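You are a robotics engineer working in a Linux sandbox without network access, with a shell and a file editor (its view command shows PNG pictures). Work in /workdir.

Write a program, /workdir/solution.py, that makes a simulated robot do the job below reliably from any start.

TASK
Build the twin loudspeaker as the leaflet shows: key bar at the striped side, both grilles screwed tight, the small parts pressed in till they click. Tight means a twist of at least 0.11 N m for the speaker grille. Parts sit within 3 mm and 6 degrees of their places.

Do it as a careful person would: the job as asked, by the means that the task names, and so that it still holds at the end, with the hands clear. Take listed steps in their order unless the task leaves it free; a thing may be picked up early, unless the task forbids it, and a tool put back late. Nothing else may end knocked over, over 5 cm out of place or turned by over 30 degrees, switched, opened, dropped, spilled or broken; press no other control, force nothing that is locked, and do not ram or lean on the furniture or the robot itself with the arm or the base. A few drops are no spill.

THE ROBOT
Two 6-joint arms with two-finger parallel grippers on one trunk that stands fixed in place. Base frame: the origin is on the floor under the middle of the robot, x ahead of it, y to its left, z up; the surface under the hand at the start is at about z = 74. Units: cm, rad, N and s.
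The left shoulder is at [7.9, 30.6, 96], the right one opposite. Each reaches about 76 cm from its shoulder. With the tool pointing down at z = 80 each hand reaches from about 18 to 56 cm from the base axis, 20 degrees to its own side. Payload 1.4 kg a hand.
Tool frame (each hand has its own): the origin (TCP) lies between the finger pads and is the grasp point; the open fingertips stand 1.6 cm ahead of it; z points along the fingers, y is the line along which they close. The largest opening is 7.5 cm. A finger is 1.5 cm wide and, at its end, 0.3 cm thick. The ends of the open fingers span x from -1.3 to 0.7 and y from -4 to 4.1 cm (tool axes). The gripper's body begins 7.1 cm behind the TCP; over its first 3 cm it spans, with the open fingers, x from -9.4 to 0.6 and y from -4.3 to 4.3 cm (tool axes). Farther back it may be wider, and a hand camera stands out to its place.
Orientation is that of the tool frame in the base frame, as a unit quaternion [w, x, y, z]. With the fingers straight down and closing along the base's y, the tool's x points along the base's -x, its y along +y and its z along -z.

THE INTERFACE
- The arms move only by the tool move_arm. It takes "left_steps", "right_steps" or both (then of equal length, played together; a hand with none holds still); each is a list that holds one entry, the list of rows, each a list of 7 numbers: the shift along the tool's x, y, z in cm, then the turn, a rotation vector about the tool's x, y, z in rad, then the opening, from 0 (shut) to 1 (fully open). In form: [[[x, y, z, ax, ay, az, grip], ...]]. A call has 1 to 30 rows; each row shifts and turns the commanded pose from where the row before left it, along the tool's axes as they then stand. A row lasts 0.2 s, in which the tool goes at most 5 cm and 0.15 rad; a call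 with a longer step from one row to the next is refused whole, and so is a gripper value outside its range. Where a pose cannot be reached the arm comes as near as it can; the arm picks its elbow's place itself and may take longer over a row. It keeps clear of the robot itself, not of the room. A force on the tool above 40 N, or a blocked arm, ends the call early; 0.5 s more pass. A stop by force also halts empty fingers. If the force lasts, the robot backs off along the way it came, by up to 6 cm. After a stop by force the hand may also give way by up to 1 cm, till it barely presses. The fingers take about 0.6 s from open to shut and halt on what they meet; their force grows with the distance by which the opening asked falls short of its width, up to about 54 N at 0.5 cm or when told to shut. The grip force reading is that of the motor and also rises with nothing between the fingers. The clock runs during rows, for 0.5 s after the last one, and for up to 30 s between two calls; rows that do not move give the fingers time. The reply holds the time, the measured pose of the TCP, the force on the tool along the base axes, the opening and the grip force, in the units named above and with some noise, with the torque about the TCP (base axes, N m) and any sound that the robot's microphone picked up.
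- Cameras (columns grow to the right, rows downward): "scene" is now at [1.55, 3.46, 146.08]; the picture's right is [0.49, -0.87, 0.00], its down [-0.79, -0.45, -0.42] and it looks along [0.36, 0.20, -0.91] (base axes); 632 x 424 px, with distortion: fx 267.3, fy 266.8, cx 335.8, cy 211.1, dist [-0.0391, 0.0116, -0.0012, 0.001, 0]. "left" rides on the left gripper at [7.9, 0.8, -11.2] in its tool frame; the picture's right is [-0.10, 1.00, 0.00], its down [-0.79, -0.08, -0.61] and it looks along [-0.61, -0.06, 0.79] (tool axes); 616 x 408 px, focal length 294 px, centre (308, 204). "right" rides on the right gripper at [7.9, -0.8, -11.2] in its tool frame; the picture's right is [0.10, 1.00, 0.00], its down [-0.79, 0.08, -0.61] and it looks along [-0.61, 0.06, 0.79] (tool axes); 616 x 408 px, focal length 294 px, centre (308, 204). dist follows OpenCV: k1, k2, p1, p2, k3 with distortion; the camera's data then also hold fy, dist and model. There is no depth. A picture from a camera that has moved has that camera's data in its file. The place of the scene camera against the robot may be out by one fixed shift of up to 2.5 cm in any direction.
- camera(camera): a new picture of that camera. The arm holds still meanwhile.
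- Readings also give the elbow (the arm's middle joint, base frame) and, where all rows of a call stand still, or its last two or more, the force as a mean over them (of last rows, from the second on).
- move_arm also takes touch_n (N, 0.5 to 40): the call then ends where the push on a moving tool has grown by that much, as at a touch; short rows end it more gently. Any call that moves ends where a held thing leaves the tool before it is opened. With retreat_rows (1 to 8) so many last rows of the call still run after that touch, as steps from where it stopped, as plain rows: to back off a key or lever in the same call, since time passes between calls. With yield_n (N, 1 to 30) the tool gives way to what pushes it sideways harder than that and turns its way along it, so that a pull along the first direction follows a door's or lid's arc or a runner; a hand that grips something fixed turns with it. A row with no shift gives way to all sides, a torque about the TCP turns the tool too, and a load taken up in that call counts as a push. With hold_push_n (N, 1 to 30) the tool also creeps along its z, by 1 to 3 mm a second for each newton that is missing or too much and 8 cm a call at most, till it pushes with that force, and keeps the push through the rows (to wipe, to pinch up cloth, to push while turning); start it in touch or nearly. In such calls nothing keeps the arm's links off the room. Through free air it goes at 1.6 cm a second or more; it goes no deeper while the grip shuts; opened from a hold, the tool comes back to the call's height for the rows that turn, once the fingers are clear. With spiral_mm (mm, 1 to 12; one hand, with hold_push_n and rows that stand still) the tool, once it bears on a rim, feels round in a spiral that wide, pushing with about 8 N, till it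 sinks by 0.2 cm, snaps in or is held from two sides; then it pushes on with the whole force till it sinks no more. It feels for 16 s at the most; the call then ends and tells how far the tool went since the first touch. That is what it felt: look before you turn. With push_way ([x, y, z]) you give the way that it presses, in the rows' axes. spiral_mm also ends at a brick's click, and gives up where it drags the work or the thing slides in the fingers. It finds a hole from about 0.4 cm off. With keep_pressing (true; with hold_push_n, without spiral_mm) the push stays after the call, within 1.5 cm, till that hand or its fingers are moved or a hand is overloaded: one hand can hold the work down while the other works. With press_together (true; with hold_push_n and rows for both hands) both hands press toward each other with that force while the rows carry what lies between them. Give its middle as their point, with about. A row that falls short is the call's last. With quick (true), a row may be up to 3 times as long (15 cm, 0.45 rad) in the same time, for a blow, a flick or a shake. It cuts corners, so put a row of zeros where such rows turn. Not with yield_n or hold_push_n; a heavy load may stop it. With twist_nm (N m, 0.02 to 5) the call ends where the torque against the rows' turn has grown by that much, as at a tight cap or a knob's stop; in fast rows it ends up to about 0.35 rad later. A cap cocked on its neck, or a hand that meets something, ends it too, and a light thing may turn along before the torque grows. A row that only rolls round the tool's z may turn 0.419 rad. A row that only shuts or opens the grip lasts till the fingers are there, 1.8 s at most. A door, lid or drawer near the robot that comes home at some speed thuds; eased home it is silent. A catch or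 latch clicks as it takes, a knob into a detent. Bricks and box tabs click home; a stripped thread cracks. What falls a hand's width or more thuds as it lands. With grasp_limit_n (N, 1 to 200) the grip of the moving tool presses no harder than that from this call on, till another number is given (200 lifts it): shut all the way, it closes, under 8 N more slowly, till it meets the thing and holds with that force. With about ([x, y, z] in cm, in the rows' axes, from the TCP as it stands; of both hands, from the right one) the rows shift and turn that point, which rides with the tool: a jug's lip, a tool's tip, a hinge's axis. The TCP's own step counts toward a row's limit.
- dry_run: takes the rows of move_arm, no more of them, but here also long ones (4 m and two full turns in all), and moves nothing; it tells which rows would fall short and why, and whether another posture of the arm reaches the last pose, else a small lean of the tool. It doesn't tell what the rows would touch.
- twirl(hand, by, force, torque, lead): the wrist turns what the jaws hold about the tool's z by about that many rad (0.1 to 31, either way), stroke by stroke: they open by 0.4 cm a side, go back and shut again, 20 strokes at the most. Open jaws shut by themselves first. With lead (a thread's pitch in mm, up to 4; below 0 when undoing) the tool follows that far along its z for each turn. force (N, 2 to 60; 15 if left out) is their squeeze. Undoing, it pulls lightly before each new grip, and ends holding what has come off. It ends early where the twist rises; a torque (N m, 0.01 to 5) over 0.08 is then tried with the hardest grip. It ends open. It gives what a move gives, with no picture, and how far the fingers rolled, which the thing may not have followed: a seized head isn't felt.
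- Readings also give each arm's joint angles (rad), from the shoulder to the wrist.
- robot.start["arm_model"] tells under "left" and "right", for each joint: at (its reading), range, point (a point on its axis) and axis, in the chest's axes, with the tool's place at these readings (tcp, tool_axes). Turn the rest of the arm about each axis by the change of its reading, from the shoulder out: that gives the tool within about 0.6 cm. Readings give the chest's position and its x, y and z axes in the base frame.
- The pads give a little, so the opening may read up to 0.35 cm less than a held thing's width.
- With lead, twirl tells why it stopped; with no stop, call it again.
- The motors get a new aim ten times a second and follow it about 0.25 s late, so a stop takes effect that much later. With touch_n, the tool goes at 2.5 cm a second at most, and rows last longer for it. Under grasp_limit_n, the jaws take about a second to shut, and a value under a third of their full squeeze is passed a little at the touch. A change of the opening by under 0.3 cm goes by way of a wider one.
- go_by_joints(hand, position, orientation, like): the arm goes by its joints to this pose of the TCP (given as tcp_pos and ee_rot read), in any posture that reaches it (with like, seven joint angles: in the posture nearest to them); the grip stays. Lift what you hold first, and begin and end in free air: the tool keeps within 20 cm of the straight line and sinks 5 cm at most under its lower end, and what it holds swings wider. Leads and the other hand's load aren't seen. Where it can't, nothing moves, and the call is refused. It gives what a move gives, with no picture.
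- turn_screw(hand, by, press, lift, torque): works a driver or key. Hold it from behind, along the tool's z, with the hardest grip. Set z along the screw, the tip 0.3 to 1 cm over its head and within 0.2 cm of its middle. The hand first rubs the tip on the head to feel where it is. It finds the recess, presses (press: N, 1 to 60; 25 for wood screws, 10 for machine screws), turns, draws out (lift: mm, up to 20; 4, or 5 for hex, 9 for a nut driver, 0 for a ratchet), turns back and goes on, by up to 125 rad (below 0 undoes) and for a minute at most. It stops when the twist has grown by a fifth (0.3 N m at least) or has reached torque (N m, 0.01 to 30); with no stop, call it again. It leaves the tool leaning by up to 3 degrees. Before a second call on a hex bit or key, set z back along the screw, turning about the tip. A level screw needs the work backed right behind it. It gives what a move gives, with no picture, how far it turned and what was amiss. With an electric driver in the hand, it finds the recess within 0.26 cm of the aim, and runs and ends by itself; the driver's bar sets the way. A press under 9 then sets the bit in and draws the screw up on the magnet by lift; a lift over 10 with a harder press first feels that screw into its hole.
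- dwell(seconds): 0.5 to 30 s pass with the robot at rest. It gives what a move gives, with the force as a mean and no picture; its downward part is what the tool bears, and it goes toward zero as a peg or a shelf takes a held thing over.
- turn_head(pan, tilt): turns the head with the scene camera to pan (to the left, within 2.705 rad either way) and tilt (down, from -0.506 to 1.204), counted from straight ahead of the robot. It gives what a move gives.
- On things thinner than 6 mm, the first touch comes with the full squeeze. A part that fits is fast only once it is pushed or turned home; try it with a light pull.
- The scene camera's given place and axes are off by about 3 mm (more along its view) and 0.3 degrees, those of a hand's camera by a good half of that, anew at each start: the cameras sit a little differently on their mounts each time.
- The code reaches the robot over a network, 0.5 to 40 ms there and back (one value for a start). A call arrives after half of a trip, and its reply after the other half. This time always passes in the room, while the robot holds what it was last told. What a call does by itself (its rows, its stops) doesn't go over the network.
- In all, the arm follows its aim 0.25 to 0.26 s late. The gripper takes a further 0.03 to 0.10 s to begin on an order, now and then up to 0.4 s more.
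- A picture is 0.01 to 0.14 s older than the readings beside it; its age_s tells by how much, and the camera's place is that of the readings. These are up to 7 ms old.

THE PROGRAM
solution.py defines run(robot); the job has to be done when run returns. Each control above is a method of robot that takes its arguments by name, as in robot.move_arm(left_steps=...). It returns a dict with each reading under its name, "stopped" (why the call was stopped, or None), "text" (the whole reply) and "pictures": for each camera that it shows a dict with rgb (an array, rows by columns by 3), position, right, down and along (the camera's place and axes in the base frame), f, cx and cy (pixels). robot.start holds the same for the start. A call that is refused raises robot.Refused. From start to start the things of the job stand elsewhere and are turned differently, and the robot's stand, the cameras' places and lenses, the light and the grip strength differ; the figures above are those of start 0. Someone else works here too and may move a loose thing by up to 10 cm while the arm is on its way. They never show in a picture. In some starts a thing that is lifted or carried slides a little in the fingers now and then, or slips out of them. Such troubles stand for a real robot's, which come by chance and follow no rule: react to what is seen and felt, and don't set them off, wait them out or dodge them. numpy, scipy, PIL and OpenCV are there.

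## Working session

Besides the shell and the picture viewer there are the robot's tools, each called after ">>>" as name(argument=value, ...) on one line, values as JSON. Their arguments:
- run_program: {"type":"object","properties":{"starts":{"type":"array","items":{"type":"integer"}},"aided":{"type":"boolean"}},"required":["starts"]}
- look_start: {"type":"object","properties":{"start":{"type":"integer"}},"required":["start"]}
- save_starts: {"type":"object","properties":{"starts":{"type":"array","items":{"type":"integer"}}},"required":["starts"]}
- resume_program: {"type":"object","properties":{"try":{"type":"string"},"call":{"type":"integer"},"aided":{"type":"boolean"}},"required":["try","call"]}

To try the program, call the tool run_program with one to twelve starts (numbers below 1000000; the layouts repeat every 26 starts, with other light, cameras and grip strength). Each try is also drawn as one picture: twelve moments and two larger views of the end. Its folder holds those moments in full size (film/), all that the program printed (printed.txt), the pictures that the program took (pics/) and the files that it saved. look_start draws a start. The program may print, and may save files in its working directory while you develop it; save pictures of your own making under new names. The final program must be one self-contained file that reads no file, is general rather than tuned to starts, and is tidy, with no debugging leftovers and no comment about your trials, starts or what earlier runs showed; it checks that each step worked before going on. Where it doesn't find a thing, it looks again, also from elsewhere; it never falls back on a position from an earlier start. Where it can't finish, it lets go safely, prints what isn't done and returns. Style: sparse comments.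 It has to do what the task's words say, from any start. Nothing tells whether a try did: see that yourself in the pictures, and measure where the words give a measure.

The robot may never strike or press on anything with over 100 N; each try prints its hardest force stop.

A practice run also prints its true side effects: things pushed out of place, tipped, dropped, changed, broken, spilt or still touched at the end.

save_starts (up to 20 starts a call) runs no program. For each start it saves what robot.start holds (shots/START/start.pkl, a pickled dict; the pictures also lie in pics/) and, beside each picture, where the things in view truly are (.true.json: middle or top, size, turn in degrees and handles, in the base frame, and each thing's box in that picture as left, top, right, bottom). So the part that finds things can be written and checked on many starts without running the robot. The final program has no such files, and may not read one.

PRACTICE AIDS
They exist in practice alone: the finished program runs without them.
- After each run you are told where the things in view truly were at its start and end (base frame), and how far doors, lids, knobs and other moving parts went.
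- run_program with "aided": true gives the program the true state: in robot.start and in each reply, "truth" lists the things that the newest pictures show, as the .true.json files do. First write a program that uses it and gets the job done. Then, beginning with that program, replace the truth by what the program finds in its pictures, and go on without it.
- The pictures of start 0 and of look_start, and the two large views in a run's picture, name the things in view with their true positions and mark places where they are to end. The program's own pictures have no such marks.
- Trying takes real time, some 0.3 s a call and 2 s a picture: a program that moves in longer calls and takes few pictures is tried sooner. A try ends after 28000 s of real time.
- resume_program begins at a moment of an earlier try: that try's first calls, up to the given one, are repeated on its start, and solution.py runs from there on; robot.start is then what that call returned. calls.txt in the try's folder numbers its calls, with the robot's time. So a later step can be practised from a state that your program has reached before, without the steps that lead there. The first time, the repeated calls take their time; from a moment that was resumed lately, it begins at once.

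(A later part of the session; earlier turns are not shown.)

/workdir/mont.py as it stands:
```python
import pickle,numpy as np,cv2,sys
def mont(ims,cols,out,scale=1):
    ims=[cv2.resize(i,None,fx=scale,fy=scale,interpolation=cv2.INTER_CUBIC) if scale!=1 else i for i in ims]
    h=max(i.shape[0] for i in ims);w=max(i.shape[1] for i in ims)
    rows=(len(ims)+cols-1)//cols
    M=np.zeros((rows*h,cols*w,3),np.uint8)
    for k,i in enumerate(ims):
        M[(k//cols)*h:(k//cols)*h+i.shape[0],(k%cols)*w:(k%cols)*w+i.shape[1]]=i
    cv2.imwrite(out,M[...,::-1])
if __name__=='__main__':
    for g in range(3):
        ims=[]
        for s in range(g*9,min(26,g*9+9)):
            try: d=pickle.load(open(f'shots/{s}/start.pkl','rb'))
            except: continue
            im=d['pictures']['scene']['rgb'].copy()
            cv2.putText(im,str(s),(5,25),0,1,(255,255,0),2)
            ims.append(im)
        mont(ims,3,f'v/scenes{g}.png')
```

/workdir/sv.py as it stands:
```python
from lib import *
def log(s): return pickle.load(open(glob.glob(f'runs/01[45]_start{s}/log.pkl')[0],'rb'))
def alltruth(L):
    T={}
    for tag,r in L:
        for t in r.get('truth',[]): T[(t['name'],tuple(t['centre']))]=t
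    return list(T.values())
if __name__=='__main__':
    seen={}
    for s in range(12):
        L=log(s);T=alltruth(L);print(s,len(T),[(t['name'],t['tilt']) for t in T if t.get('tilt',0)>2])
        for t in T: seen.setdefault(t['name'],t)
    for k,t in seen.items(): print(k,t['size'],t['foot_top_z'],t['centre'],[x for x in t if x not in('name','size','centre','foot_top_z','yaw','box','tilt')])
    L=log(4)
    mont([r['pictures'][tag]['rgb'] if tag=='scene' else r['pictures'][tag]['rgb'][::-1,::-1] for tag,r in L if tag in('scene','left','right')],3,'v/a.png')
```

```bash
cd /workdir; for s in 22 25; do echo == $s; grep -v "^ *rethink" runs/045_start$s/printed.txt | cut -c1-200 | head -70; done; grep rethink runs/045_start12/printed.txt | tail -12 | cut -c1-200; cat dev/dbg.py off.py p1.py
```

```text
== 22
bearings True 0 38
[leaflet at 87.9, 3.3, case at 53.3, 9.5, rack at 58.0, -15.7, baffle at 46.2, 35.1, battery at 54.9, 53.6, pad at 74.5, 37.3, pad at 36.9, 35.4, amplifier at 69.8, 21.4, driver at 35.2, 12.5, yellow 
== state inspected after call 69 real 179 s, cpu 38
FAR rivet at 70.9, -2.7 70.42107225777818 69
TRUTH [('push riv', [71.7, -1.9, 75.0], -148.0, 0)]
rake rivet at 70.9, -2.7 True pitch 46 [ 0.05 -0.28  1.58] depth 2.0 6.5 [0.46 0.21 0.29] [6.6 2.6 0.2] 77 
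  drawn [-6.61 -2.52 -1.1 ] [ 1.2  0.8 -0.5] 80 
TRUTH [('push riv', [64.7, -2.8, 74.5], -136.0, 69)]
now rivet at 49.7, -24.4 far 44.0 tilt 178
FAR pad at 74.4, 37.3 68.8203316786623 86
TRUTH [('damping ', [74.7, 38.0, 75.0], 129.0, 0)]
rake pad at 74.5, 37.3 True pitch 52 [0.05 0.28 1.58] depth 2.8 6.5 [0.21 0.03 0.16] [-0.8  0.7  1. ] 95 
  drawn [-6.25 -0.89  0.03] [ 6.4  0.3 -1.2] 98 
TRUTH [('damping ', [69.3, 36.0, 75.0], 143.0, 0)]
now pad at 69.1, 35.3 far 63.3 tilt 0
FAR radio at 67.1, -8.9 64.6137415597466 106
TRUTH [('radio mo', [67.8, -8.3, 74.7], 166.0, 0)]
rake radio at 67.3, -8.9 True pitch 32 [0.05 0.28 1.58] depth 2.4 2.5 [ 0.26  0.09 -0.47] [2.7 0.6 2.7] 114 
  drawn [-2.33 -0.82 -0.32] [6.7 2.5 0. ] 117 
TRUTH [('radio mo', [66.2, -9.3, 74.6], 164.0, 37)]
Traceback (most recent call last):
  File "solution.py", line 3092, in run
    t=min(W.named(name),key=lambda u:norm(u.centre-c));print('now',t,'far %.1f tilt %.0f'%(far(t),np.degrees(t.pose.tilt)))
ValueError: min() iterable argument is empty
== state end after call 223 real 753 s, cpu 245
== 25
bearings True 0 38
[leaflet at 74.8, 39.6, case at 32.3, 27.1, rack at 48.6, 5.2, baffle at 33.6, 62.2, battery at 41.3, 84.8, pad at 65.1, 73.4, rivet at 46.9, 52.0, pad at 51.5, 34.6, amplifier at 54.5, 55.6, driver a
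== state inspected after call 88 real 226 s, cpu 49
FAR pad at 65.1, 73.4 73.33091414039255 88
TRUTH [('damping ', [65.6, 73.1, 75.0], 44.0, 0)]
rake pad at 65.5, 73.5 False pitch 57 [0.05 0.28 1.58] depth 0.8 2.5 [ 0.09  0.09 -0.02] [-7.1 -4.9  3.5] 95 
  drawn [-2.07 -1.42 -0.24] [6.1 4.9 1.4] 98 
TRUTH [('damping ', [63.8, 71.9, 75.0], 44.0, 0)]
now pad at 63.6, 72.1 far 71.3 tilt 0
rake pad at 63.6, 72.2 True pitch 63 [ 0.05 -0.28  1.58] depth 3.9 4.5 [0.2  0.16 0.27] [-0.4  0.8  2. ] 111 
  drawn [-3.6  -2.51  0.06] [ 6.4  4.8 -0.8] 114 
TRUTH [('damping ', [60.3, 69.4, 75.0], 43.0, 0)]
now pad at 60.0, 69.8 far 67.0 tilt 0
shift pad at 60.0, 69.8 left pitch 46 [40. 44. 74.] tilt 0
  grip miss [-1.02 -0.    0.38]  width 2.34 of 2.4 22.3 133
   held match 0.60 of 32 5 [ 1.2  -0.01  1.59] [ 0.36 -2.85 30.36]  137
  set down [ 3.29 -0.28  0.63] [ 0.2  -1.04 -0.27]
SHIFTED pad at 40.4, 44.0
FAR red at 68.1, -4.8 67.02844973049147 145
TRUTH [('red butt', [68.5, -5.0, 74.8], -107.0, 0)]
rake red at 68.2, -4.8 True pitch 37 [0.05 0.28 1.58] depth 2.0 6.5 [ 0.63  0.28 -0.28] [10.   3.9 -1.4] 155 
  drawn [-5.61 -2.23  0.22] [ 6.9  3.4 -0.9] 158 
TRUTH []
Traceback (most recent call last):
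  File "solution.py", line 3092, in run
    t=min(W.named(name),key=lambda u:norm(u.centre-c));print('now',t,'far %.1f tilt %.0f'%(far(t),np.degrees(t.pose.tilt)))
ValueError: min() iterable argument is empty
FAR battery at 41.3, 84.8 65.20196105174547 175
TRUTH [('battery ', [41.3, 84.2, 74.9], 142.0, 0)]
TRUTH [('battery ', [40.9, 83.3, 74.9], 144.0, 0)]
now battery at 40.7, 83.9 far 64.2 tilt 0
== state end after call 189 real 463 s, cpu 75
  rethink rivet [ 45.64 -21.72] 0 1 m0.72 margin 16 of 31 ['0.72/0.50'] [('rivet', 180)]
  rethink tube [ 43.78 -41.71] 0 2 m0.64 margin 80 of 139 ['0.59/0.72', '0.67/0.62'] [('tube', 74)]
  rethink driver [ 36.39 -20.04] 0 1 m0.91 margin 82 of 118 ['0.91/0.54'] [('driver', 180)]
  rethink rivet [ 35.27 -40.76] 0 2 m0.68 margin 59 of 81 ['0.66/0.79', '0.70/0.28'] [('rivet', 87)]
  rethink red [ 41.76 -37.4 ] 0 2 m0.77 margin 26 of 60 ['0.79/0.63', '0.76/0.44'] [('red', 65)]
  rethink knob [ 56.11 -33.78] 0 2 m0.78 margin 23 of 62 ['0.77/0.53', '0.80/0.26'] [('knob', 92)]
  rethink radio [ 77.1  -34.24] 0 1 m0.67 margin 32 of 42 ['0.67/0.38'] [('radio', 180)]
  rethink tweeter [ 27.99 -33.11] 0 1 m0.81 margin 14 of 52 ['0.81/0.56'] [('tweeter', 69)]
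  rethink rivet [ 62.09 -11.14] 0 2 m0.76 margin 39 of 57 ['0.79/0.31', '0.75/-0.01'] [('rivet', 91)]
  rethink radio [ 71.33 -34.71] 36 1 m0.58 margin 18 of 27 ['0.58/0.27'] [('white', 69)]
  rethink radio [ 71.5  -34.76] 37 2 m0.55 margin 34 of 50 ['0.58/0.27', '0.52/0.32'] [('rivet', 92)]
  rethink white [ 64.86 -36.54] 87 1 m0.53 margin 2 of 12 ['0.53/-0.04'] [('rivet', 76)]

import pickle,time,traceback,os
np.set_printoptions(precision=2,suppress=True,linewidth=190)
say=print
NAME={'push rivet':'rivet','speaker grille':'grille','speaker driver':'driver','bass tube':'tube','radio module':'radio','amplifier board':'amplifier','tweeter':'tweeter','red button':'red','yellow button':'yellow','white button':'white','damping pad':'pad','battery pack':'battery','speaker case':'case','baffle plate':'baffle','volume knob':'knob'}
class Spy:
    def __init__(s,robot,n=0): s.r=robot;s.n=n;s.start=robot.start;s.Refused=robot.Refused;s.log=[];s.truth=robot.start.get('truth',[]);s.W=None
    def __getattr__(s,k):
        f=getattr(s.r,k)
        def g(**kw):
            flush();s.n+=1;r=f(**kw)
            if 'truth' in r: s.truth=r['truth']
            if k!='camera':
                lines=[l for l in r['text'].split('\n') if l.strip() and not l.startswith(('clock','left_','right_','chest','head pan','truth','stops so far')) and 'joints allow' not in l]
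                if lines: print('  #%d'%s.n,k,' | '.join(lines)[:400])
                s.log.append((s.n,k,{a:b for a,b in kw.items() if 'steps' not in a},{a:b for a,b in r.items() if a not in('pictures','text','truth')}))
            return r
        return g
    def __getstate__(s): return {'n':s.n}
    def __setstate__(s,d): s.__dict__.update(d)
VIEWS=[];AIMS=[]
_view=Arm.view
def _v(self,pic=None):
    flush();v=_view(self,pic);VIEWS.append((self.robot.n,v,self.belief));return v
Arm.view=_v
_play=Arm.play
def _p(self,path,*a,**k):
    flush();ok=_play(self,path,*a,**k);AIMS.append((self.robot.n,self.side,ok,self.aim.copy(),self.q.copy(),self.bias.copy(),self.force.copy(),np.array(self.reply[self.side+'_ft_torque'])));return ok
Arm.play=_p
_rs=Arm.resync
def _r(self,q):
    a=self.q.copy();_rs(self,q);AIMS.append((self.robot.n,self.side,2,self.aim.copy(),self.q.copy(),self.bias.copy(),self.force.copy(),np.array(self.reply[self.side+'_ft_torque'])))
Arm.resync=_r
def flush():
    while VIEWS:
        n,v,B=VIEWS.pop();k=1.5
        pickle.dump(dict(cam=(v.cam.p,v.cam.R),blind=np.packbits(v.blind),rgb=cv2.imencode('.png',v.rgb)[1],f=v.f,c=v.c,dist=v.dist,side=getattr(v.owner,'side','head'),
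            things=[(t.name,t.pose.p,t.pose.R,t.sure,t.fitted,isinstance(t.parent,Arm)) for t in B.things]),open('v%04d.pkl'%n,'wb'))
        im=cv2.resize((255*(v.rgb/255.)**.75).astype(np.uint8),None,fx=k,fy=k,interpolation=cv2.INTER_CUBIC)
        for t in B.things:
            if t.name=='leaflet' or norm(t.centre-v.cam.p)>42: continue
            for u in v.outline(t.shape,t.pose,[(o.shape,o.pose,-.012) for o in B.things if o is not t and o.name in('case','baffle') and norm(o.centre-t.centre)<25])[1][::2]:
                cv2.circle(im,tuple(np.rint(((u+.5)*k-.5)*8).astype(int)),5,(255,0,255) if t.sure else (255,140,0),-1,cv2.LINE_AA,3)
        im=im[:450][::-1,::-1].copy();cv2.putText(im,str(n),(5,20),0,.7,(255,255,0),2)
        cv2.imwrite('o%04d.jpg'%n,im[...,::-1],[1,88])
def compare(W,truth,names=None):
    out=[]
    for t in truth:
        n=NAME.get(t['name'],t['name']);c=[u for u in W.things if u.name==n]
        if names and n not in names: continue
        if not c: out.append(n+' none');continue
        def mid(u): H=u.kind.hull;return u.pose((H.min(0)+H.max(0))/2)
        u=min(c,key=lambda u:norm(mid(u)-t['centre']));per=u.kind.period
        out.append('%s %s%s'%(n[:4],np.round((mid(u)-t['centre'])*10).astype(int),' %.0f'%np.degrees(wrap(u.pose.yaw-np.radians(t['yaw']),per)) if per else ''))
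    return '; '.join(out)
import io
class Pk(pickle.Pickler):
    def persistent_id(s,o):
        if isinstance(o,Spy): return ('robot',)
        if isinstance(o,Kind): return ('kind',[k for k in KINDS if KINDS[k] is o][0])
        if isinstance(o,Shape): return ('seated',[k for k in SEATED if SEATED[k] is o][0]) if any(o is s for s in SEATED.values()) else ('shape',[k for k in KINDS if KINDS[k].shape is o][0])
        if isinstance(o,type) and o.__name__ in globals() and globals()[o.__name__] is o and o.__module__ not in('scipy.spatial.transform._rotation',): return ('class',o.__name__)
        if isinstance(o,dict) and 'pictures' in o: return ('reply',{k:v for k,v in o.items() if k not in('pictures','truth')})
def load(path,robot):
    class Up(pickle.Unpickler):
        def persistent_load(s,p):
            return robot if p[0]=='robot' else KINDS[p[1]] if p[0]=='kind' else SEATED[(p+('baffle',))[1]] if p[0]=='seated' else KINDS[p[1]].shape if p[0]=='shape' else globals()[p[1]] if p[0]=='class' else p[1]
    robot.n=int(path.split('_')[-1][:-4]);W=Up(open(path,'rb')).load()
    if int(path.split('runs/')[1][:3])<35:
        for a in W.arms: a.told=[]
    for a in W.arms: a.__dict__.setdefault('adrift',False);a.__dict__.setdefault('hold',None);a.__dict__.setdefault('clicks',0);a.__dict__.setdefault('drag',np.zeros(6))
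    W.__dict__.setdefault('failed_grips',[]);W.__dict__.setdefault('wary',True)
    for t in W.things:
        for k,v in dict(lead=0.,home=t.local,turned=0.,twists=[],looks=[],guesses=[]).items(): t.__dict__.setdefault(k,v)
    for t in W.things: t.__dict__.setdefault('clicked',False);t.__dict__.setdefault('astray',False)
    W.__dict__.setdefault('unseen',np.full(len(CELLS),.2));W.arms[0].body,W.arms[0].room=body_points('left');W.arms[1].body,W.arms[1].room=body_points('right')
    return W
def save(W,tag):
    flush();r=W.robot
    for t in W.things: t.looks,t.guesses=[],[]
    pickle.dump(AIMS,open('aims.pkl','wb'));Pk(open('state_%d.pkl'%r.n,'wb')).dump(W);print('== state',tag,'after call',r.n,'real %.0f s, cpu %.0f'%(time.time()-T0,time.process_time()))
T0=time.time()
from lv import *
exec(open('dev/dbg.py').read())
class Dummy:
    n=0;Refused=Exception
def state(run,n): return load('/workdir/runs/%s/state_%d.pkl'%(run,n),Dummy())
class Still:
    def place_camera(s,v): pass
def wview(W,run,n):
    v,T=loadv(run,n);v.owner=W.arms[0] if pickle.load(open('runs/%s/v%04d.pkl'%(run,n),'rb'))['side']=='left' else W.arms[1]
    W.mask_robot=lambda view:None
    return v,T
import json
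def pic(run,name):
    d=json.load(open('runs/%s/pics/%s.json'%(run,name)));d['rgb']=cv2.imread('runs/%s/pics/%s.png'%(run,name))[...,::-1];return d
rawview=_view;Arm.view=_view
from sv import *
from col2 import NAME
from truths import truth
import re
class Fake:
    n=0
    def __init__(s,L):
        s.start=L[0][1]
        for _,r in L: r.setdefault('text','')
def world(s):
    L=log(s if s<12 else 0);W=Job(Fake(L));r=[r for tag,r in L if tag=='scene'][2]
    for a in W.arms: a.note(L[2][1])
    v=W.head.view(r['pictures']['scene']);W.find_table(v)
    if s<12:
        W.find_leaflet(v);W.find_large(v)
        for g in W.find_small(v,W.things,200,False): W.note_down(v,g.name,g.pose,.3)
    else:
        for t in truth(s):
            n=NAME.get(t['name']) or {'volume knob':'knob'}.get(t['name'],'rack')
            W.add(n,flat(*t['centre'][:2],np.radians(t['yaw'])),.1)
    return W
def pick(W,t,g): W._t=t;g.arm.held=t;g.arm.hold=g;print("      open %.1f cost %.1f far %.1f"%(g.opening,g.cost,bearing(g.arm,t.centre)[1])) if g.strain>2 else 0
def rake(W,t):
    a,tool,tip,behind=W.raking(t);az,far=bearing(a,t.centre);print("   RAKE",t,"far %.1f pitch %.0f"%(far,np.degrees(np.arccos(-tool.R[2,2]))),tip,behind);t.local=t.local.shifted(-rz(az)[:,0]*(4 if behind else .8))
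Job.rake=rake;Job.inspect=lambda *a:None
def set_down(W,a,p): W._t.local=p.pose;a.held=None
Job.make_fast=lambda *a:None
def insert(W,a,p,seat):
    t=W._t;t.parent=seat.host;t.local=t.home=seat.host.pose.inv@p.pose;a.held=None
    print('     %.1fs'%(time.time()-T[0])) if time.time()-T[0]>3 else 0;T[0]=time.time()
Job.pick,Job.set_down,Job.insert=pick,set_down,insert
import lib
Job.fit.__globals__['say']=lambda *a,**k: print(*a) if a[0]!="fit" or float(a[-1].split()[1])>3 or a[1].name in ("pad","battery") else 0
T=[0]
if __name__=='__main__':
  np.set_printoptions(precision=1,suppress=True)
  for s in map(int,sys.argv[1:]):
    W=world(s);print('=====',s,W.named('case'),np.degrees(W.named('case')[0].pose.yaw).round());T[0]=time.time()
    W.plan=W.seats()
    try: W.bring_case()
    except Trouble as e: print('TROUBLE',e);continue
    T[0]=time.time()
    for seat in W.plan:
        if any(not t.fitted for t in W.named(seat.name)) and seat.host:
            try: W.fit(seat)
            except Trouble as e: print('TROUBLE',seat.name,e)
```

```bash
cd /workdir; ls -ld --time-style=full-iso runs/* | awk '{print $7, $9}' | cut -c1-8,19- | sed 's/runs\///' | awk '{split($2,a,"_"); if(a[1]!=p){printf "\n%s:", a[1]; p=a[1]} printf " %s@%s", a[2], $1}' | cut -c1-260; echo; for r in runs/036*; do head -3 $r/calls.txt | cut -c1-200; stat -c '%y' $r/o0000.jpg $r/printed.txt; done
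```

```text
002: start1@17:29:07
004: start16@17:32:27
005: start0@17:35:11
006: start0@17:38:25
007: start19@17:41:19
008: start20@17:50:48 start25@17:50:36
009: start0@17:58:10
010: start0@17:59:58
011: start0@18:09:05
012: start1@18:13:50
013: start2@18:21:35 start8@18:21:10
014: start0@18:32:22 start1@18:31:25 start10@18:31:27 start11@18:31:56 start2@18:31:54 start3@18:31:57 start4@18:31:27 start5@18:32:20 start6@18:32:18 start7@18:31:53 start8@18:31:26 start9@18:32:19
015: start2@18:46:55 start4@18:48:48
016: start1@18:59:19 start2@18:59:53 start3@18:58:48 start8@18:59:35
017: start2@19:06:33
018: start2@19:11:06
019: start2@19:24:49
020: start2@19:32:18
021: start2@19:49:48
022: start2@20:09:28
023: start2@20:13:38
024: start2@21:01:21
025: start2@21:15:46
026: start2@22:00:30
027: start2@22:14:26
028: start2@22:30:20
029: start2@00:29:54
030: start0@00:58:30 start14@00:51:42 start5@01:06:17 start7@01:06:01
031: start5@01:24:52
032: start28@02:19:34 start32@01:48:10 start41@01:48:36 start42@01:43:07
033: start42@03:47:26 start54@03:57:13 start58@04:03:36 start67@04:14:47
034: start67@04:38:16
035: start67@04:47:50
036: start27@05:36:36 start30@05:36:20 start35@05:19:54 start39@05:36:20
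037: start105@06:49:47 start109@06:50:37 start120@06:46:48 start127@06:50:31
038: start120@07:32:15
039: start120@07:38:12
040: start120@07:40:26
041: start134@08:49:21 start139@08:49:19 start142@08:47:12 start143@08:47:14
042: start12@09:26:39 start18@09:30:07 start22@09:31:07 start9@09:28:12
043: start12@09:41:02 start18@09:42:12 start22@09:40:14 start9@09:40:37
044: start12@09:46:39 start18@09:47:37 start22@09:46:57 start9@09:48:00
045: start12@10:19:18 start22@10:28:07 start25@10:23:14 start9@10:22:35

1 1.4 s move_arm
2 2.1 s go_by_joints
3 6.5 s move_arm
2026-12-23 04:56:13.630356279 +0000
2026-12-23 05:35:26.186496527 +0000
1 1.4 s move_arm
2 2.1 s go_by_joints
3 5.5 s move_arm
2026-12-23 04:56:13.930776938 +0000
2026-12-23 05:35:25.441566146 +0000
1 1.3 s move_arm
2 2.0 s go_by_joints
3 5.4 s move_arm
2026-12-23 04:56:13.917501444 +0000
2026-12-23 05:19:14.280248847 +0000
1 1.3 s move_arm
2 2.0 s go_by_joints
3 5.4 s move_arm
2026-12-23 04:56:14.305401295 +0000
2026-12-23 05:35:24.185566202 +0000
```

```bash
cd /workdir; for r in runs/014_start{0,1,5,9,11} runs/013_start2; do echo $r $(wc -l < $r/calls.txt) calls; find $r -type f -printf '%TT %p\n' | sort | sed -n '1p;2p;$p' | cut -c1-8,19-; tail -1 $r/calls.txt; done; nproc; free -g | head -2
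```

```text
runs/014_start0 26 calls
00:00:000 runs/014_start0/calls.txt
00:00:000 runs/014_start0/film.png
18:32:150 runs/014_start0/log.pkl
26 32.1 s move_arm
runs/014_start1 26 calls
00:00:000 runs/014_start1/calls.txt
00:00:000 runs/014_start1/film.png
18:31:160 runs/014_start1/log.pkl
26 31.1 s move_arm
runs/014_start5 26 calls
00:00:000 runs/014_start5/calls.txt
00:00:000 runs/014_start5/film.png
18:32:140 runs/014_start5/log.pkl
26 31.9 s move_arm
runs/014_start9 26 calls
00:00:000 runs/014_start9/calls.txt
00:00:000 runs/014_start9/film.png
18:32:130 runs/014_start9/log.pkl
26 30.9 s move_arm
runs/014_start11 26 calls
00:00:000 runs/014_start11/calls.txt
00:00:000 runs/014_start11/film.png
18:31:480 runs/014_start11/log.pkl
26 31.2 s move_arm
runs/013_start2 128 calls
00:00:000 runs/013_start2/calls.txt
00:00:000 runs/013_start2/film.png
18:21:250 runs/013_start2/printed.txt
128 219.6 s move_arm
2
               total        used        free      shared  buff/cache   available
Mem:               3           0           3           0           0           3
```

```bash
cd /workdir; for s in 0 1 2 3 4 5 6 7 8 9 10 11; do r=runs/014_start$s; echo $s $(stat -c '%y' $r/log.pkl | cut -c12-19) $(stat -c '%w' $r | cut -c12-19) $(stat -c '%y' $r | cut -c12-19); done; for r in runs/041*; do echo $r $(stat -c '%w' $r | cut -c12-19) $(stat -c '%y' $r/o0000.jpg | cut -c12-19) $(stat -c '%y' $r/printed.txt | cut -c12-19); tail -1 $r/calls.txt; ls $r/pics | wc -l; done; df -h /workdir | tail -1
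```

```text
0 18:32:15 18:31:37 18:32:22
1 18:31:16 18:30:36 18:31:25
2 18:31:46 18:31:04 18:31:54
3 18:31:48 18:31:06 18:31:57
4 18:31:19 18:30:36 18:31:27
5 18:32:14 18:31:37 18:32:20
6 18:32:11 18:31:32 18:32:18
7 18:31:45 18:31:04 18:31:53
8 18:31:18 18:30:37 18:31:26
9 18:32:13 18:31:36 18:32:19
10 18:31:19 18:30:36 18:31:27
11 18:31:48 18:31:08 18:31:56
runs/041_start134 08:11:57 08:11:58 08:48:30
1349 2043.5 s move_arm
514
runs/041_start139 08:11:56 08:11:58 08:48:24
1362 1989.5 s move_arm
594
runs/041_start142 08:11:56 08:11:58 08:46:10
1296 1801.0 s move_arm
592
runs/041_start143 08:11:56 08:11:58 08:46:17
1292 1877.3 s move_arm
466
/dev/vda        252G  7.8G   74G  10% /
```

```bash
cd /workdir; cat src/h_find.py; ls runs/045_start12/v00[89]*; cat ov.py zz.py lv.py
```

```text
# ---------------------------------------------------------------- telling things from the table
# Colours are logarithmic and taken against the table's: brightness from and to, red and blue tint,
# the least and most of that tint, and its scatter.

PAINTS = {
    "teal": (-1.3, 0.1, -0.82, 0.32, 0.5, 1.3, 0.09), "navy": (-1.0, -0.1, -0.37, 0.51, 0.6, 1.2, 0.06),
    "blue": (-0.9, 0.15, -0.62, 0.78, 0.6, 1.15, 0.08), "slate": (-1.3, -0.3, -0.08, 0.25, 0.6, 1.2, 0.04),
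    "black": (-2.5, -0.6, -0.07, 0.23, 0.3, 1.4, 0.06), "red": (-1.3, -0.15, 0.9, 0.07, 0.3, 1.3, 0.08),
    "orange": (-1.5, 0.05, 0.45, -0.55, 0.4, 1.7, 0.1), "yellow": (-0.8, 0.15, 0.13, -0.93, 0.3, 1.25, 0.08),
    "green": (-1.2, -0.2, -0.75, -0.24, 0.4, 1.4, 0.1), "cream": (-0.5, 0.6, -0.015, 0.08, None, 1.2, 0.017),
    "foam": (-0.55, 0.55, -0.03, 0.14, None, 1.15, 0.02), "white": (-0.4, 0.75, -0.04, 0.18, None, 1.1, 0.02),
    "silver": (-0.6, 0.7, -0.095, 0.215, 0.6, 1.25, 0.04), "steel": (-1.15, 0.45, -0.07, 0.19, 0.0, 1.15, 0.035),
    "mirror": (-0.9, 0.2, -0.08, 0.19, 0.0, 1.15, 0.035), "dim": (-1.6, 0.2, -0.03, 0.1, 0.0, 1.5, 0.3),
    "gold": (-1.2, 0.3, 0.2, -0.55, 0.3, 1.3, 0.08), "mirrored table": (-0.9, 0.45, -0.07, 0.19, 0.0, 0.4, 0.04),
}
PALE = ("rivet", "white", "knob")


def fill(image, uv, value=1):
    cv2.fillConvexPoly(image, cv2.convexHull(np.rint(np.clip(uv, -3000, 3000) * 8).astype(np.int32)), value, shift=3)
    return image


def grown(mask, by):
    return cv2.dilate(mask.astype(np.uint8), cv2.getStructuringElement(cv2.MORPH_ELLIPSE, (2 * by + 1,) * 2)) > 0


def ramp(x, lo, hi):
    return np.clip((x - lo) / (hi - lo), 0, 1)


def silhouette(view, kind, pose):
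    mask = np.zeros((view.h, view.w), np.uint8)
    for P, _ in kind.shape.lumps:
        Q = view.cam.inv(pose(P))
        if Q[:, 2].max() > 1:
            fill(mask, view.lens(Q))
    return mask > 0


class Colours:
    """A view's colours against those of the table around."""

    def __init__(self, view, seed):
        L = np.log(view.soft + 6)
        F = np.dstack([L.mean(2), L[..., 0] - L[..., 1], L[..., 2] - L[..., 1]])
        warm = seed & (F[..., 2] < -0.06) & (np.abs(F[..., 1]) < 0.15)
        usual = np.median(F[warm], 0) if warm.sum() > 300 else np.array([4.8, 0.0, -0.19])
        D, limits = F - usual, (0.08, -0.6, 0.6)
        for _ in range(2):
            bare = (norm(D[..., 1:]) < limits[0]) & (D[..., 0] > limits[1]) & (D[..., 0] < limits[2]) & ~view.blind
            sums = cv2.resize(np.dstack([F * bare[..., None], bare]).astype(np.float32), None, fx=0.25, fy=0.25,
                              interpolation=cv2.INTER_AREA)
            sums = cv2.GaussianBlur(sums, (0, 0), 3 if view.dist is not None else 7) + 1e-3 * np.r_[usual, 1].astype(np.float32)
            D, limits = F - cv2.resize(sums[..., :3] / sums[..., 3:], F.shape[1::-1]), (0.045, -0.25, 0.1)
        self.D = D
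        tint, light = norm(D[..., 1:]), D[..., 0]
        self.fore = np.max([ramp(tint + 0.04 * np.minimum(light, 0), 0.05, 0.1), ramp(-light, 0.8, 1.1),
                            ramp(light, 0.1, 0.22) * ramp(D[..., 2], 0.01, 0.035)], 0)

    def fits(self, paint, window=np.s_[:, :]):
        lo, hi, red, blue, least, most, scatter = PAINTS[paint]
        light, tint, way = self.D[window][..., 0], self.D[window][..., 1:], np.array([red, blue], np.float32)
        share = np.clip(tint @ way / (way @ way), np.clip(1.9 * light, 0, 0.85) if least is None else least, most)
        off = norm(tint - share[..., None] * way) / scatter
        return np.exp(-0.5 * (off ** 2 + ((light - np.clip(light, lo, hi)) / 0.12) ** 2))

    def worth(self, paint, window):
        fit, fore = self.fits(paint, window), self.fore[window]
        return (fore * (1.25 * fit - 0.25) + (1 - fore) * (0.9 * fit - 1)).astype(np.float32)


class Guess:
    def __init__(self, name, pose, score, share):
        self.name, self.pose, self.rest, self.score, self.share, self.match = name, pose, pose, score, share, 0.0

    @property
    def value(self):
        return self.score * (0.3 + self.match)

    @property
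    def support(self):
        return self.match * self.fit.count

    @property
    def centre(self):
        return self.pose(KINDS[self.name].centre)

    def like(self, other):
        return self.name == other.name and self.pose.R[:, 2] @ other.pose.R[:, 2] > 0.9

    def plain(self, share):
        """Whether its colours show, or, as a pale or shiny part may melt into the table, its edges."""
        return self.share > share or self.match > 0.6 and self.share > (-0.25 if self.name in PALE else 0.1)


class Patch:
    """A part of a view in which to try out what stands there."""

    def __init__(self, view, colours, middle, half, hidden):
        self.view, self.colours, self.middle = view, colours, np.asarray(middle, float)
        self.corner = np.rint(self.middle).astype(int) - half
        self.size = 2 * half + 1
        lo, hi = np.clip(self.corner, 0, [view.w, view.h]), np.clip(self.corner + self.size, 0, [view.w, view.h])
        self.window = np.s_[lo[1]:hi[1], lo[0]:hi[0]]
        self.inner = np.s_[lo[1] - self.corner[1]:hi[1] - self.corner[1], lo[0] - self.corner[0]:hi[0] - self.corner[0]]
        self.open = self.padded(~hidden[self.window])
        self.maps = {}

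    @classmethod
    def around(cls, view, hidden, name, pose):
        centre = pose(KINDS[name].centre)
        half = int(1.4 * KINDS[name].radius * view.f[0] / view.cam.inv(centre)[2]) + 8
        return cls(view, view.colours, view.project(centre), half, hidden)

    def padded(self, image):
        out = np.zeros((self.size, self.size), np.float32)
        out[self.inner] = image
        return out

    def worth(self, paint):
        if paint not in self.maps:
            self.maps[paint] = self.padded(self.colours.worth(paint, self.window)) * self.open
        return self.maps[paint]

    def render(self, kind, pose):
        image, paints = np.zeros((self.size, self.size), np.uint8), sorted(kind.paints)
        order = 1 if pose.inv(self.view.cam.p)[2] > kind.centre[2] else -1
        for P, paint in kind.shape.lumps[::order]:
            uv = self.view.project(pose(P)) - self.corner
            fill(image, uv - 0.4 * unit(uv - uv.mean(0)), paints.index(paint) + 1)
        paints = ["mirrored table" if paint == "mirror" and pose.tilt < 0.3 else paint for paint in paints]
        return [(paint, (image == i + 1).astype(np.float32)) for i, paint in enumerate(paints)]

    def judge(self, name, pose, slide=0):
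        """How much of the picture's colour it explains, at its best shift within slide pixels."""
        layers = self.render(KINDS[name], pose)
        inner = np.s_[slide:self.size - slide, slide:self.size - slide]
        total = sum(cv2.matchTemplate(self.worth(paint), mask[inner], cv2.TM_CCORR) for paint, mask in layers)
        v, u = np.unravel_index(total.argmax(), total.shape)
        centre = pose(KINDS[name].centre)
        pose = pose.shifted(self.view.at_height(self.view.project(centre) + [u - slide, v - slide], centre[2]) - centre)
        whole = sum(mask for _, mask in layers)
        seen = (whole[inner] * self.open[v:v + self.size - 2 * slide, u:u + self.size - 2 * slide]).sum()
        guess = Guess(name, pose, total[v, u], total[v, u] / max(seen, 1))
        guess.seen = seen / max(whole.sum(), 1)
        return guess

    def guesses(self, name, slide, toppled, floor):
        kind, out = KINDS[name], []
        for R in kind.rests[1:] if toppled else kind.rests[:1]:
            level = abs(R[2, 2]) > 0.999
            span = kind.period if level else 2 * PI
            for yaw in np.arange(0, max(span, 0.1), PI / (16 if kind.size > 10 else 8)):
                high = kind.resting(0, 0, R, floor)(kind.centre)[2]
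                out.append(self.judge(name, kind.resting(*self.view.at_height(self.middle, high)[:2], rz(yaw) @ R, floor), slide))
        return out

    def refine(self, guess, others, reach=0):
        kind = KINDS[guess.name]
        rest = guess.rest.shifted((guess.centre - guess.rest(kind.centre)) * [1, 1, 0])
        lean = 0.002 if abs(rest.R[2, 2]) > 0.9999 else 0.05
        turn = 0.25 if kind.period or lean > 0.01 else 0.01
        info = prior_info([0.5, 0.5, 0.06 + lean, lean, lean, turn])
        if reach:
            fit = seek(self.view, kind.shape, rest, info, reach, others, tries=2)
        else:
            fit = track(self.view, kind.shape, rest, info, others, (5, 4, 3, 2, 1.5, 1.5) if self.size > 60 else (3, 2, 1.5, 1.5))
        guess = self.judge(guess.name, fit.pose)
        guess.match, guess.fit, guess.rest = fit.match, fit, Pose(rest.p, rz(rotv(fit.pose.R @ rest.R.T)[2]) @ rest.R)
        return guess


def identify(view, colours, blob, hidden, names, others=(), topple=True, floor=TABLE):
    """The likeliest thing behind a blob of pixels, with its rivals, or None."""
    v, u = np.nonzero(blob)
    middle = np.array([u.mean(), v.mean()])
    scale = view.f[0] / (view.cam.inv(view.at_height(middle, floor + 1))[2])
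    area = len(u) / scale ** 2
    shares = {paint: colours.fits(paint, (v, u)).mean() for paint in PAINTS}
    names = [name for name in names if area > 0.03 * KINDS[name].radius ** 2
             and max(shares[paint] for paint in KINDS[name].paints) > 0.15]
    if not names:
        return None
    slide = int(min(max(np.ptp(u), np.ptp(v)) / 2, 45) + 3)
    patches = {name: Patch(view, colours, middle, int(1.25 * KINDS[name].radius * scale) + slide + 2, hidden) for name in names}
    best, rests = None, {}
    for toppled in (False, True)[:1 + topple]:
        if best and best.match > 0.7 and best.score > 0.65 * len(u):
            names = [best.name]
        found = sorted((g for name in names for g in patches[name].guesses(name, slide, toppled, floor)), key=lambda g: -g.score)
        rests.update({(g.name, round(g.pose.tilt, 1)): g for g in found[::-1]})
        for rough in found[:8 if toppled else 4]:
            for reach in (0, int(0.6 * scale))[:1 + (topple and not toppled)]:
                if rough.score > max(0.7 * found[0].score, 0.6 * best.score if best else 0) and not (reach and best.match > 0.7):
                    guess = patches[rough.name].refine(rough, others, reach)
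                    if best is None or guess.value > best.value * (1.2 if toppled and best.pose.tilt < 0.01 else 1):
                        best = guess
    if topple and area < 4 and not (best and best.share > 0.3 and best.match > 0.6):
        for key in [key for key in rests if key[0] in PALE]:
            guess = rests[key] = patches[key[0]].refine(rests[key], others, int(0.8 * scale))
            if guess.match > 0.6 and guess.support > max(14, 1.15 * best.support if best and best.share > 0.15 else 0):
                best = guess
    if best:
        best.rivals = [g for g in rests.values() if not g.like(best) and (g.score > 0.5 * best.score or g.match > 0.5)]
    return best


def weigh(looks, guesses):
    """Try guesses on several views. Tells how each does in each view, the best first."""
    trials = [[Patch.around(view, hidden, guess.name, guess.pose).refine(guess, others, 4) for view, hidden, others in looks]
              for guess in guesses]
    return sorted(trials, key=lambda trial: -evidence(trial))


def evidence(trial):
    return sum((g.match - 0.3) * g.fit.count + g.score / 25 for g in trial) + 6 * (trial[0].rest.tilt < 0.01)
runs/045_start12/v0085.pkl
runs/045_start12/v0088.pkl
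runs/045_start12/v0093.pkl
import sys,glob,cv2,numpy as np
from mont import mont
d=glob.glob('runs/'+sys.argv[1])[0]
fs=[]
for a in sys.argv[2:]:
    if '-' in a:
        lo,hi=map(int,a.split('-'));fs+=[f for f in sorted(glob.glob(d+'/o*.jpg')) if lo<=int(f[-8:-4])<=hi]
    else: fs.append(d+'/o%04d.jpg'%int(a))
ims=[cv2.imread(f)[...,::-1] for f in fs]
n=len(ims);cols=1 if n==1 else 2 if n<=6 else 3
mont(ims,cols,'v/a.png',1 if n<=6 else 0.7)
print(n)
# zz.py run x0 y0 x1 y1 (flipped picture px) n n n : raw and overlay crops
import sys,glob,cv2,numpy as np,pickle
from mont import mont
d=glob.glob('runs/'+sys.argv[1])[0];x0,y0,x1,y1=map(int,sys.argv[2:6]);ims=[];k=min(380/(x1-x0),420/(y1-y0))
for a in sys.argv[6:]:
    n=min((int(f[-8:-4]) for f in glob.glob(d+'/o*.jpg')),key=lambda n:abs(n-int(a)))
    raw=cv2.imdecode(pickle.load(open(d+'/v%04d.pkl'%n,'rb'))['rgb'],1)[:300][::-1,::-1]
    raw=(255*(raw/255.)**.75).astype(np.uint8);o=cv2.imread(d+'/o%04d.jpg'%n)[...,::-1]
    a=cv2.resize(raw[y0:y1,x0:x1],None,fx=k,fy=k,interpolation=cv2.INTER_CUBIC);b=cv2.resize(o[y0*3//2:y1*3//2,x0*3//2:x1*3//2],a.shape[1::-1],interpolation=cv2.INTER_CUBIC)
    im=np.vstack([a,b]);cv2.putText(im,str(n),(5,20),0,.7,(255,255,0),2);ims.append(im)
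mont(ims,min(len(ims),6),'v/a.png')
from lib import *
def loadv(run,n):
    d=pickle.load(open('runs/%s/v%04d.pkl'%(run,n),'rb'));p,R=d['cam']
    v=View(dict(rgb=cv2.imdecode(d['rgb'],1),f=d['f'][0],cx=d['c'][0]+.5,cy=d['c'][1]+.5,position=p,right=R[:,0],down=R[:,1],along=R[:,2]))
    v.blind=np.unpackbits(d['blind'])[:v.h*v.w].reshape(v.h,v.w)>0
    return v,[(n,Pose(p,R),f,h) for n,p,R,s,f,h in d['things']]
if __name__=='__main__':
  ims=[]
  for run,n in (('033_start67',1019),('033_start67',1025),('033_start67',1035),('033_start67',1044),('033_start54',468),('033_start54',492),('033_start58',607),('033_start58',655),('032_start32',574),('032_start32',602),('032_start32',606),('032_start32',610)):
    v,T=loadv(run,n);b=[p for k,p,f,h in T if k=='baffle'][0]
    c=min(COLLARS,key=lambda c:norm(v.project(b([*c,1]))-[308,150]))
    im=rectify(v,b@Pose([*c,0]),1.19,3.2,3.2,50,.55,st=9)
    for r in (2.2,): cv2.circle(im,(160,160),int(r*50),(255,0,255),1)
    cv2.putText(im,str(n),(5,20),0,.7,(255,255,0),2);ims.append(im)
  mont(ims,4,'v/a.png')
```

```bash
cd /workdir; ls runs/045_start12/o00[6-9]*; python ov.py 045_start12 64 67 70 72 88 93; cp v/a.png v/b.png; python ov.py 045_start9 73 77 80 83 96 99
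```

```text
runs/045_start12/o0061.jpg
runs/045_start12/o0064.jpg
runs/045_start12/o0067.jpg
runs/045_start12/o0072.jpg
runs/045_start12/o0074.jpg
runs/045_start12/o0078.jpg
runs/045_start12/o0085.jpg
runs/045_start12/o0088.jpg
runs/045_start12/o0093.jpg[ WARN:0@0.039] global loadsave.cpp:275 findDecoder imread_('runs/045_start12/o0070.jpg'): can't open/read file: check file path/integrity
Traceback (most recent call last):
  File "/workdir/ov.py", line 9, in <module>
    ims=[cv2.imread(f)[...,::-1] for f in fs]
         ~~~~~~~~~~~~~^^^^^^^^^^
TypeError: 'NoneType' object is not subscriptable
[ WARN:0@0.021] global loadsave.cpp:275 findDecoder imread_('runs/045_start9/o0073.jpg'): can't open/read file: check file path/integrity
Traceback (most recent call last):
  File "/workdir/ov.py", line 9, in <module>
    ims=[cv2.imread(f)[...,::-1] for f in fs]
         ~~~~~~~~~~~~~^^^^^^^^^^
TypeError: 'NoneType' object is not subscriptable
```

```bash
cd /workdir; python ov.py 045_start12 64 67 72 74 88 93; cp v/a.png v/b.png; ls runs/045_start9/o00[7-9]* runs/045_start9/o01[01]*; python ov.py 045_start9 70-101
```

```text
6
runs/045_start9/o0071.jpg
runs/045_start9/o0077.jpg
runs/045_start9/o0080.jpg
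runs/045_start9/o0085.jpg
runs/045_start9/o0089.jpg
runs/045_start9/o0092.jpg
runs/045_start9/o0096.jpg
runs/045_start9/o0099.jpg
runs/045_start9/o0106.jpg
runs/045_start9/o0108.jpg
runs/045_start9/o0111.jpg
runs/045_start9/o0115.jpg
runs/045_start9/o0118.jpg
8
```

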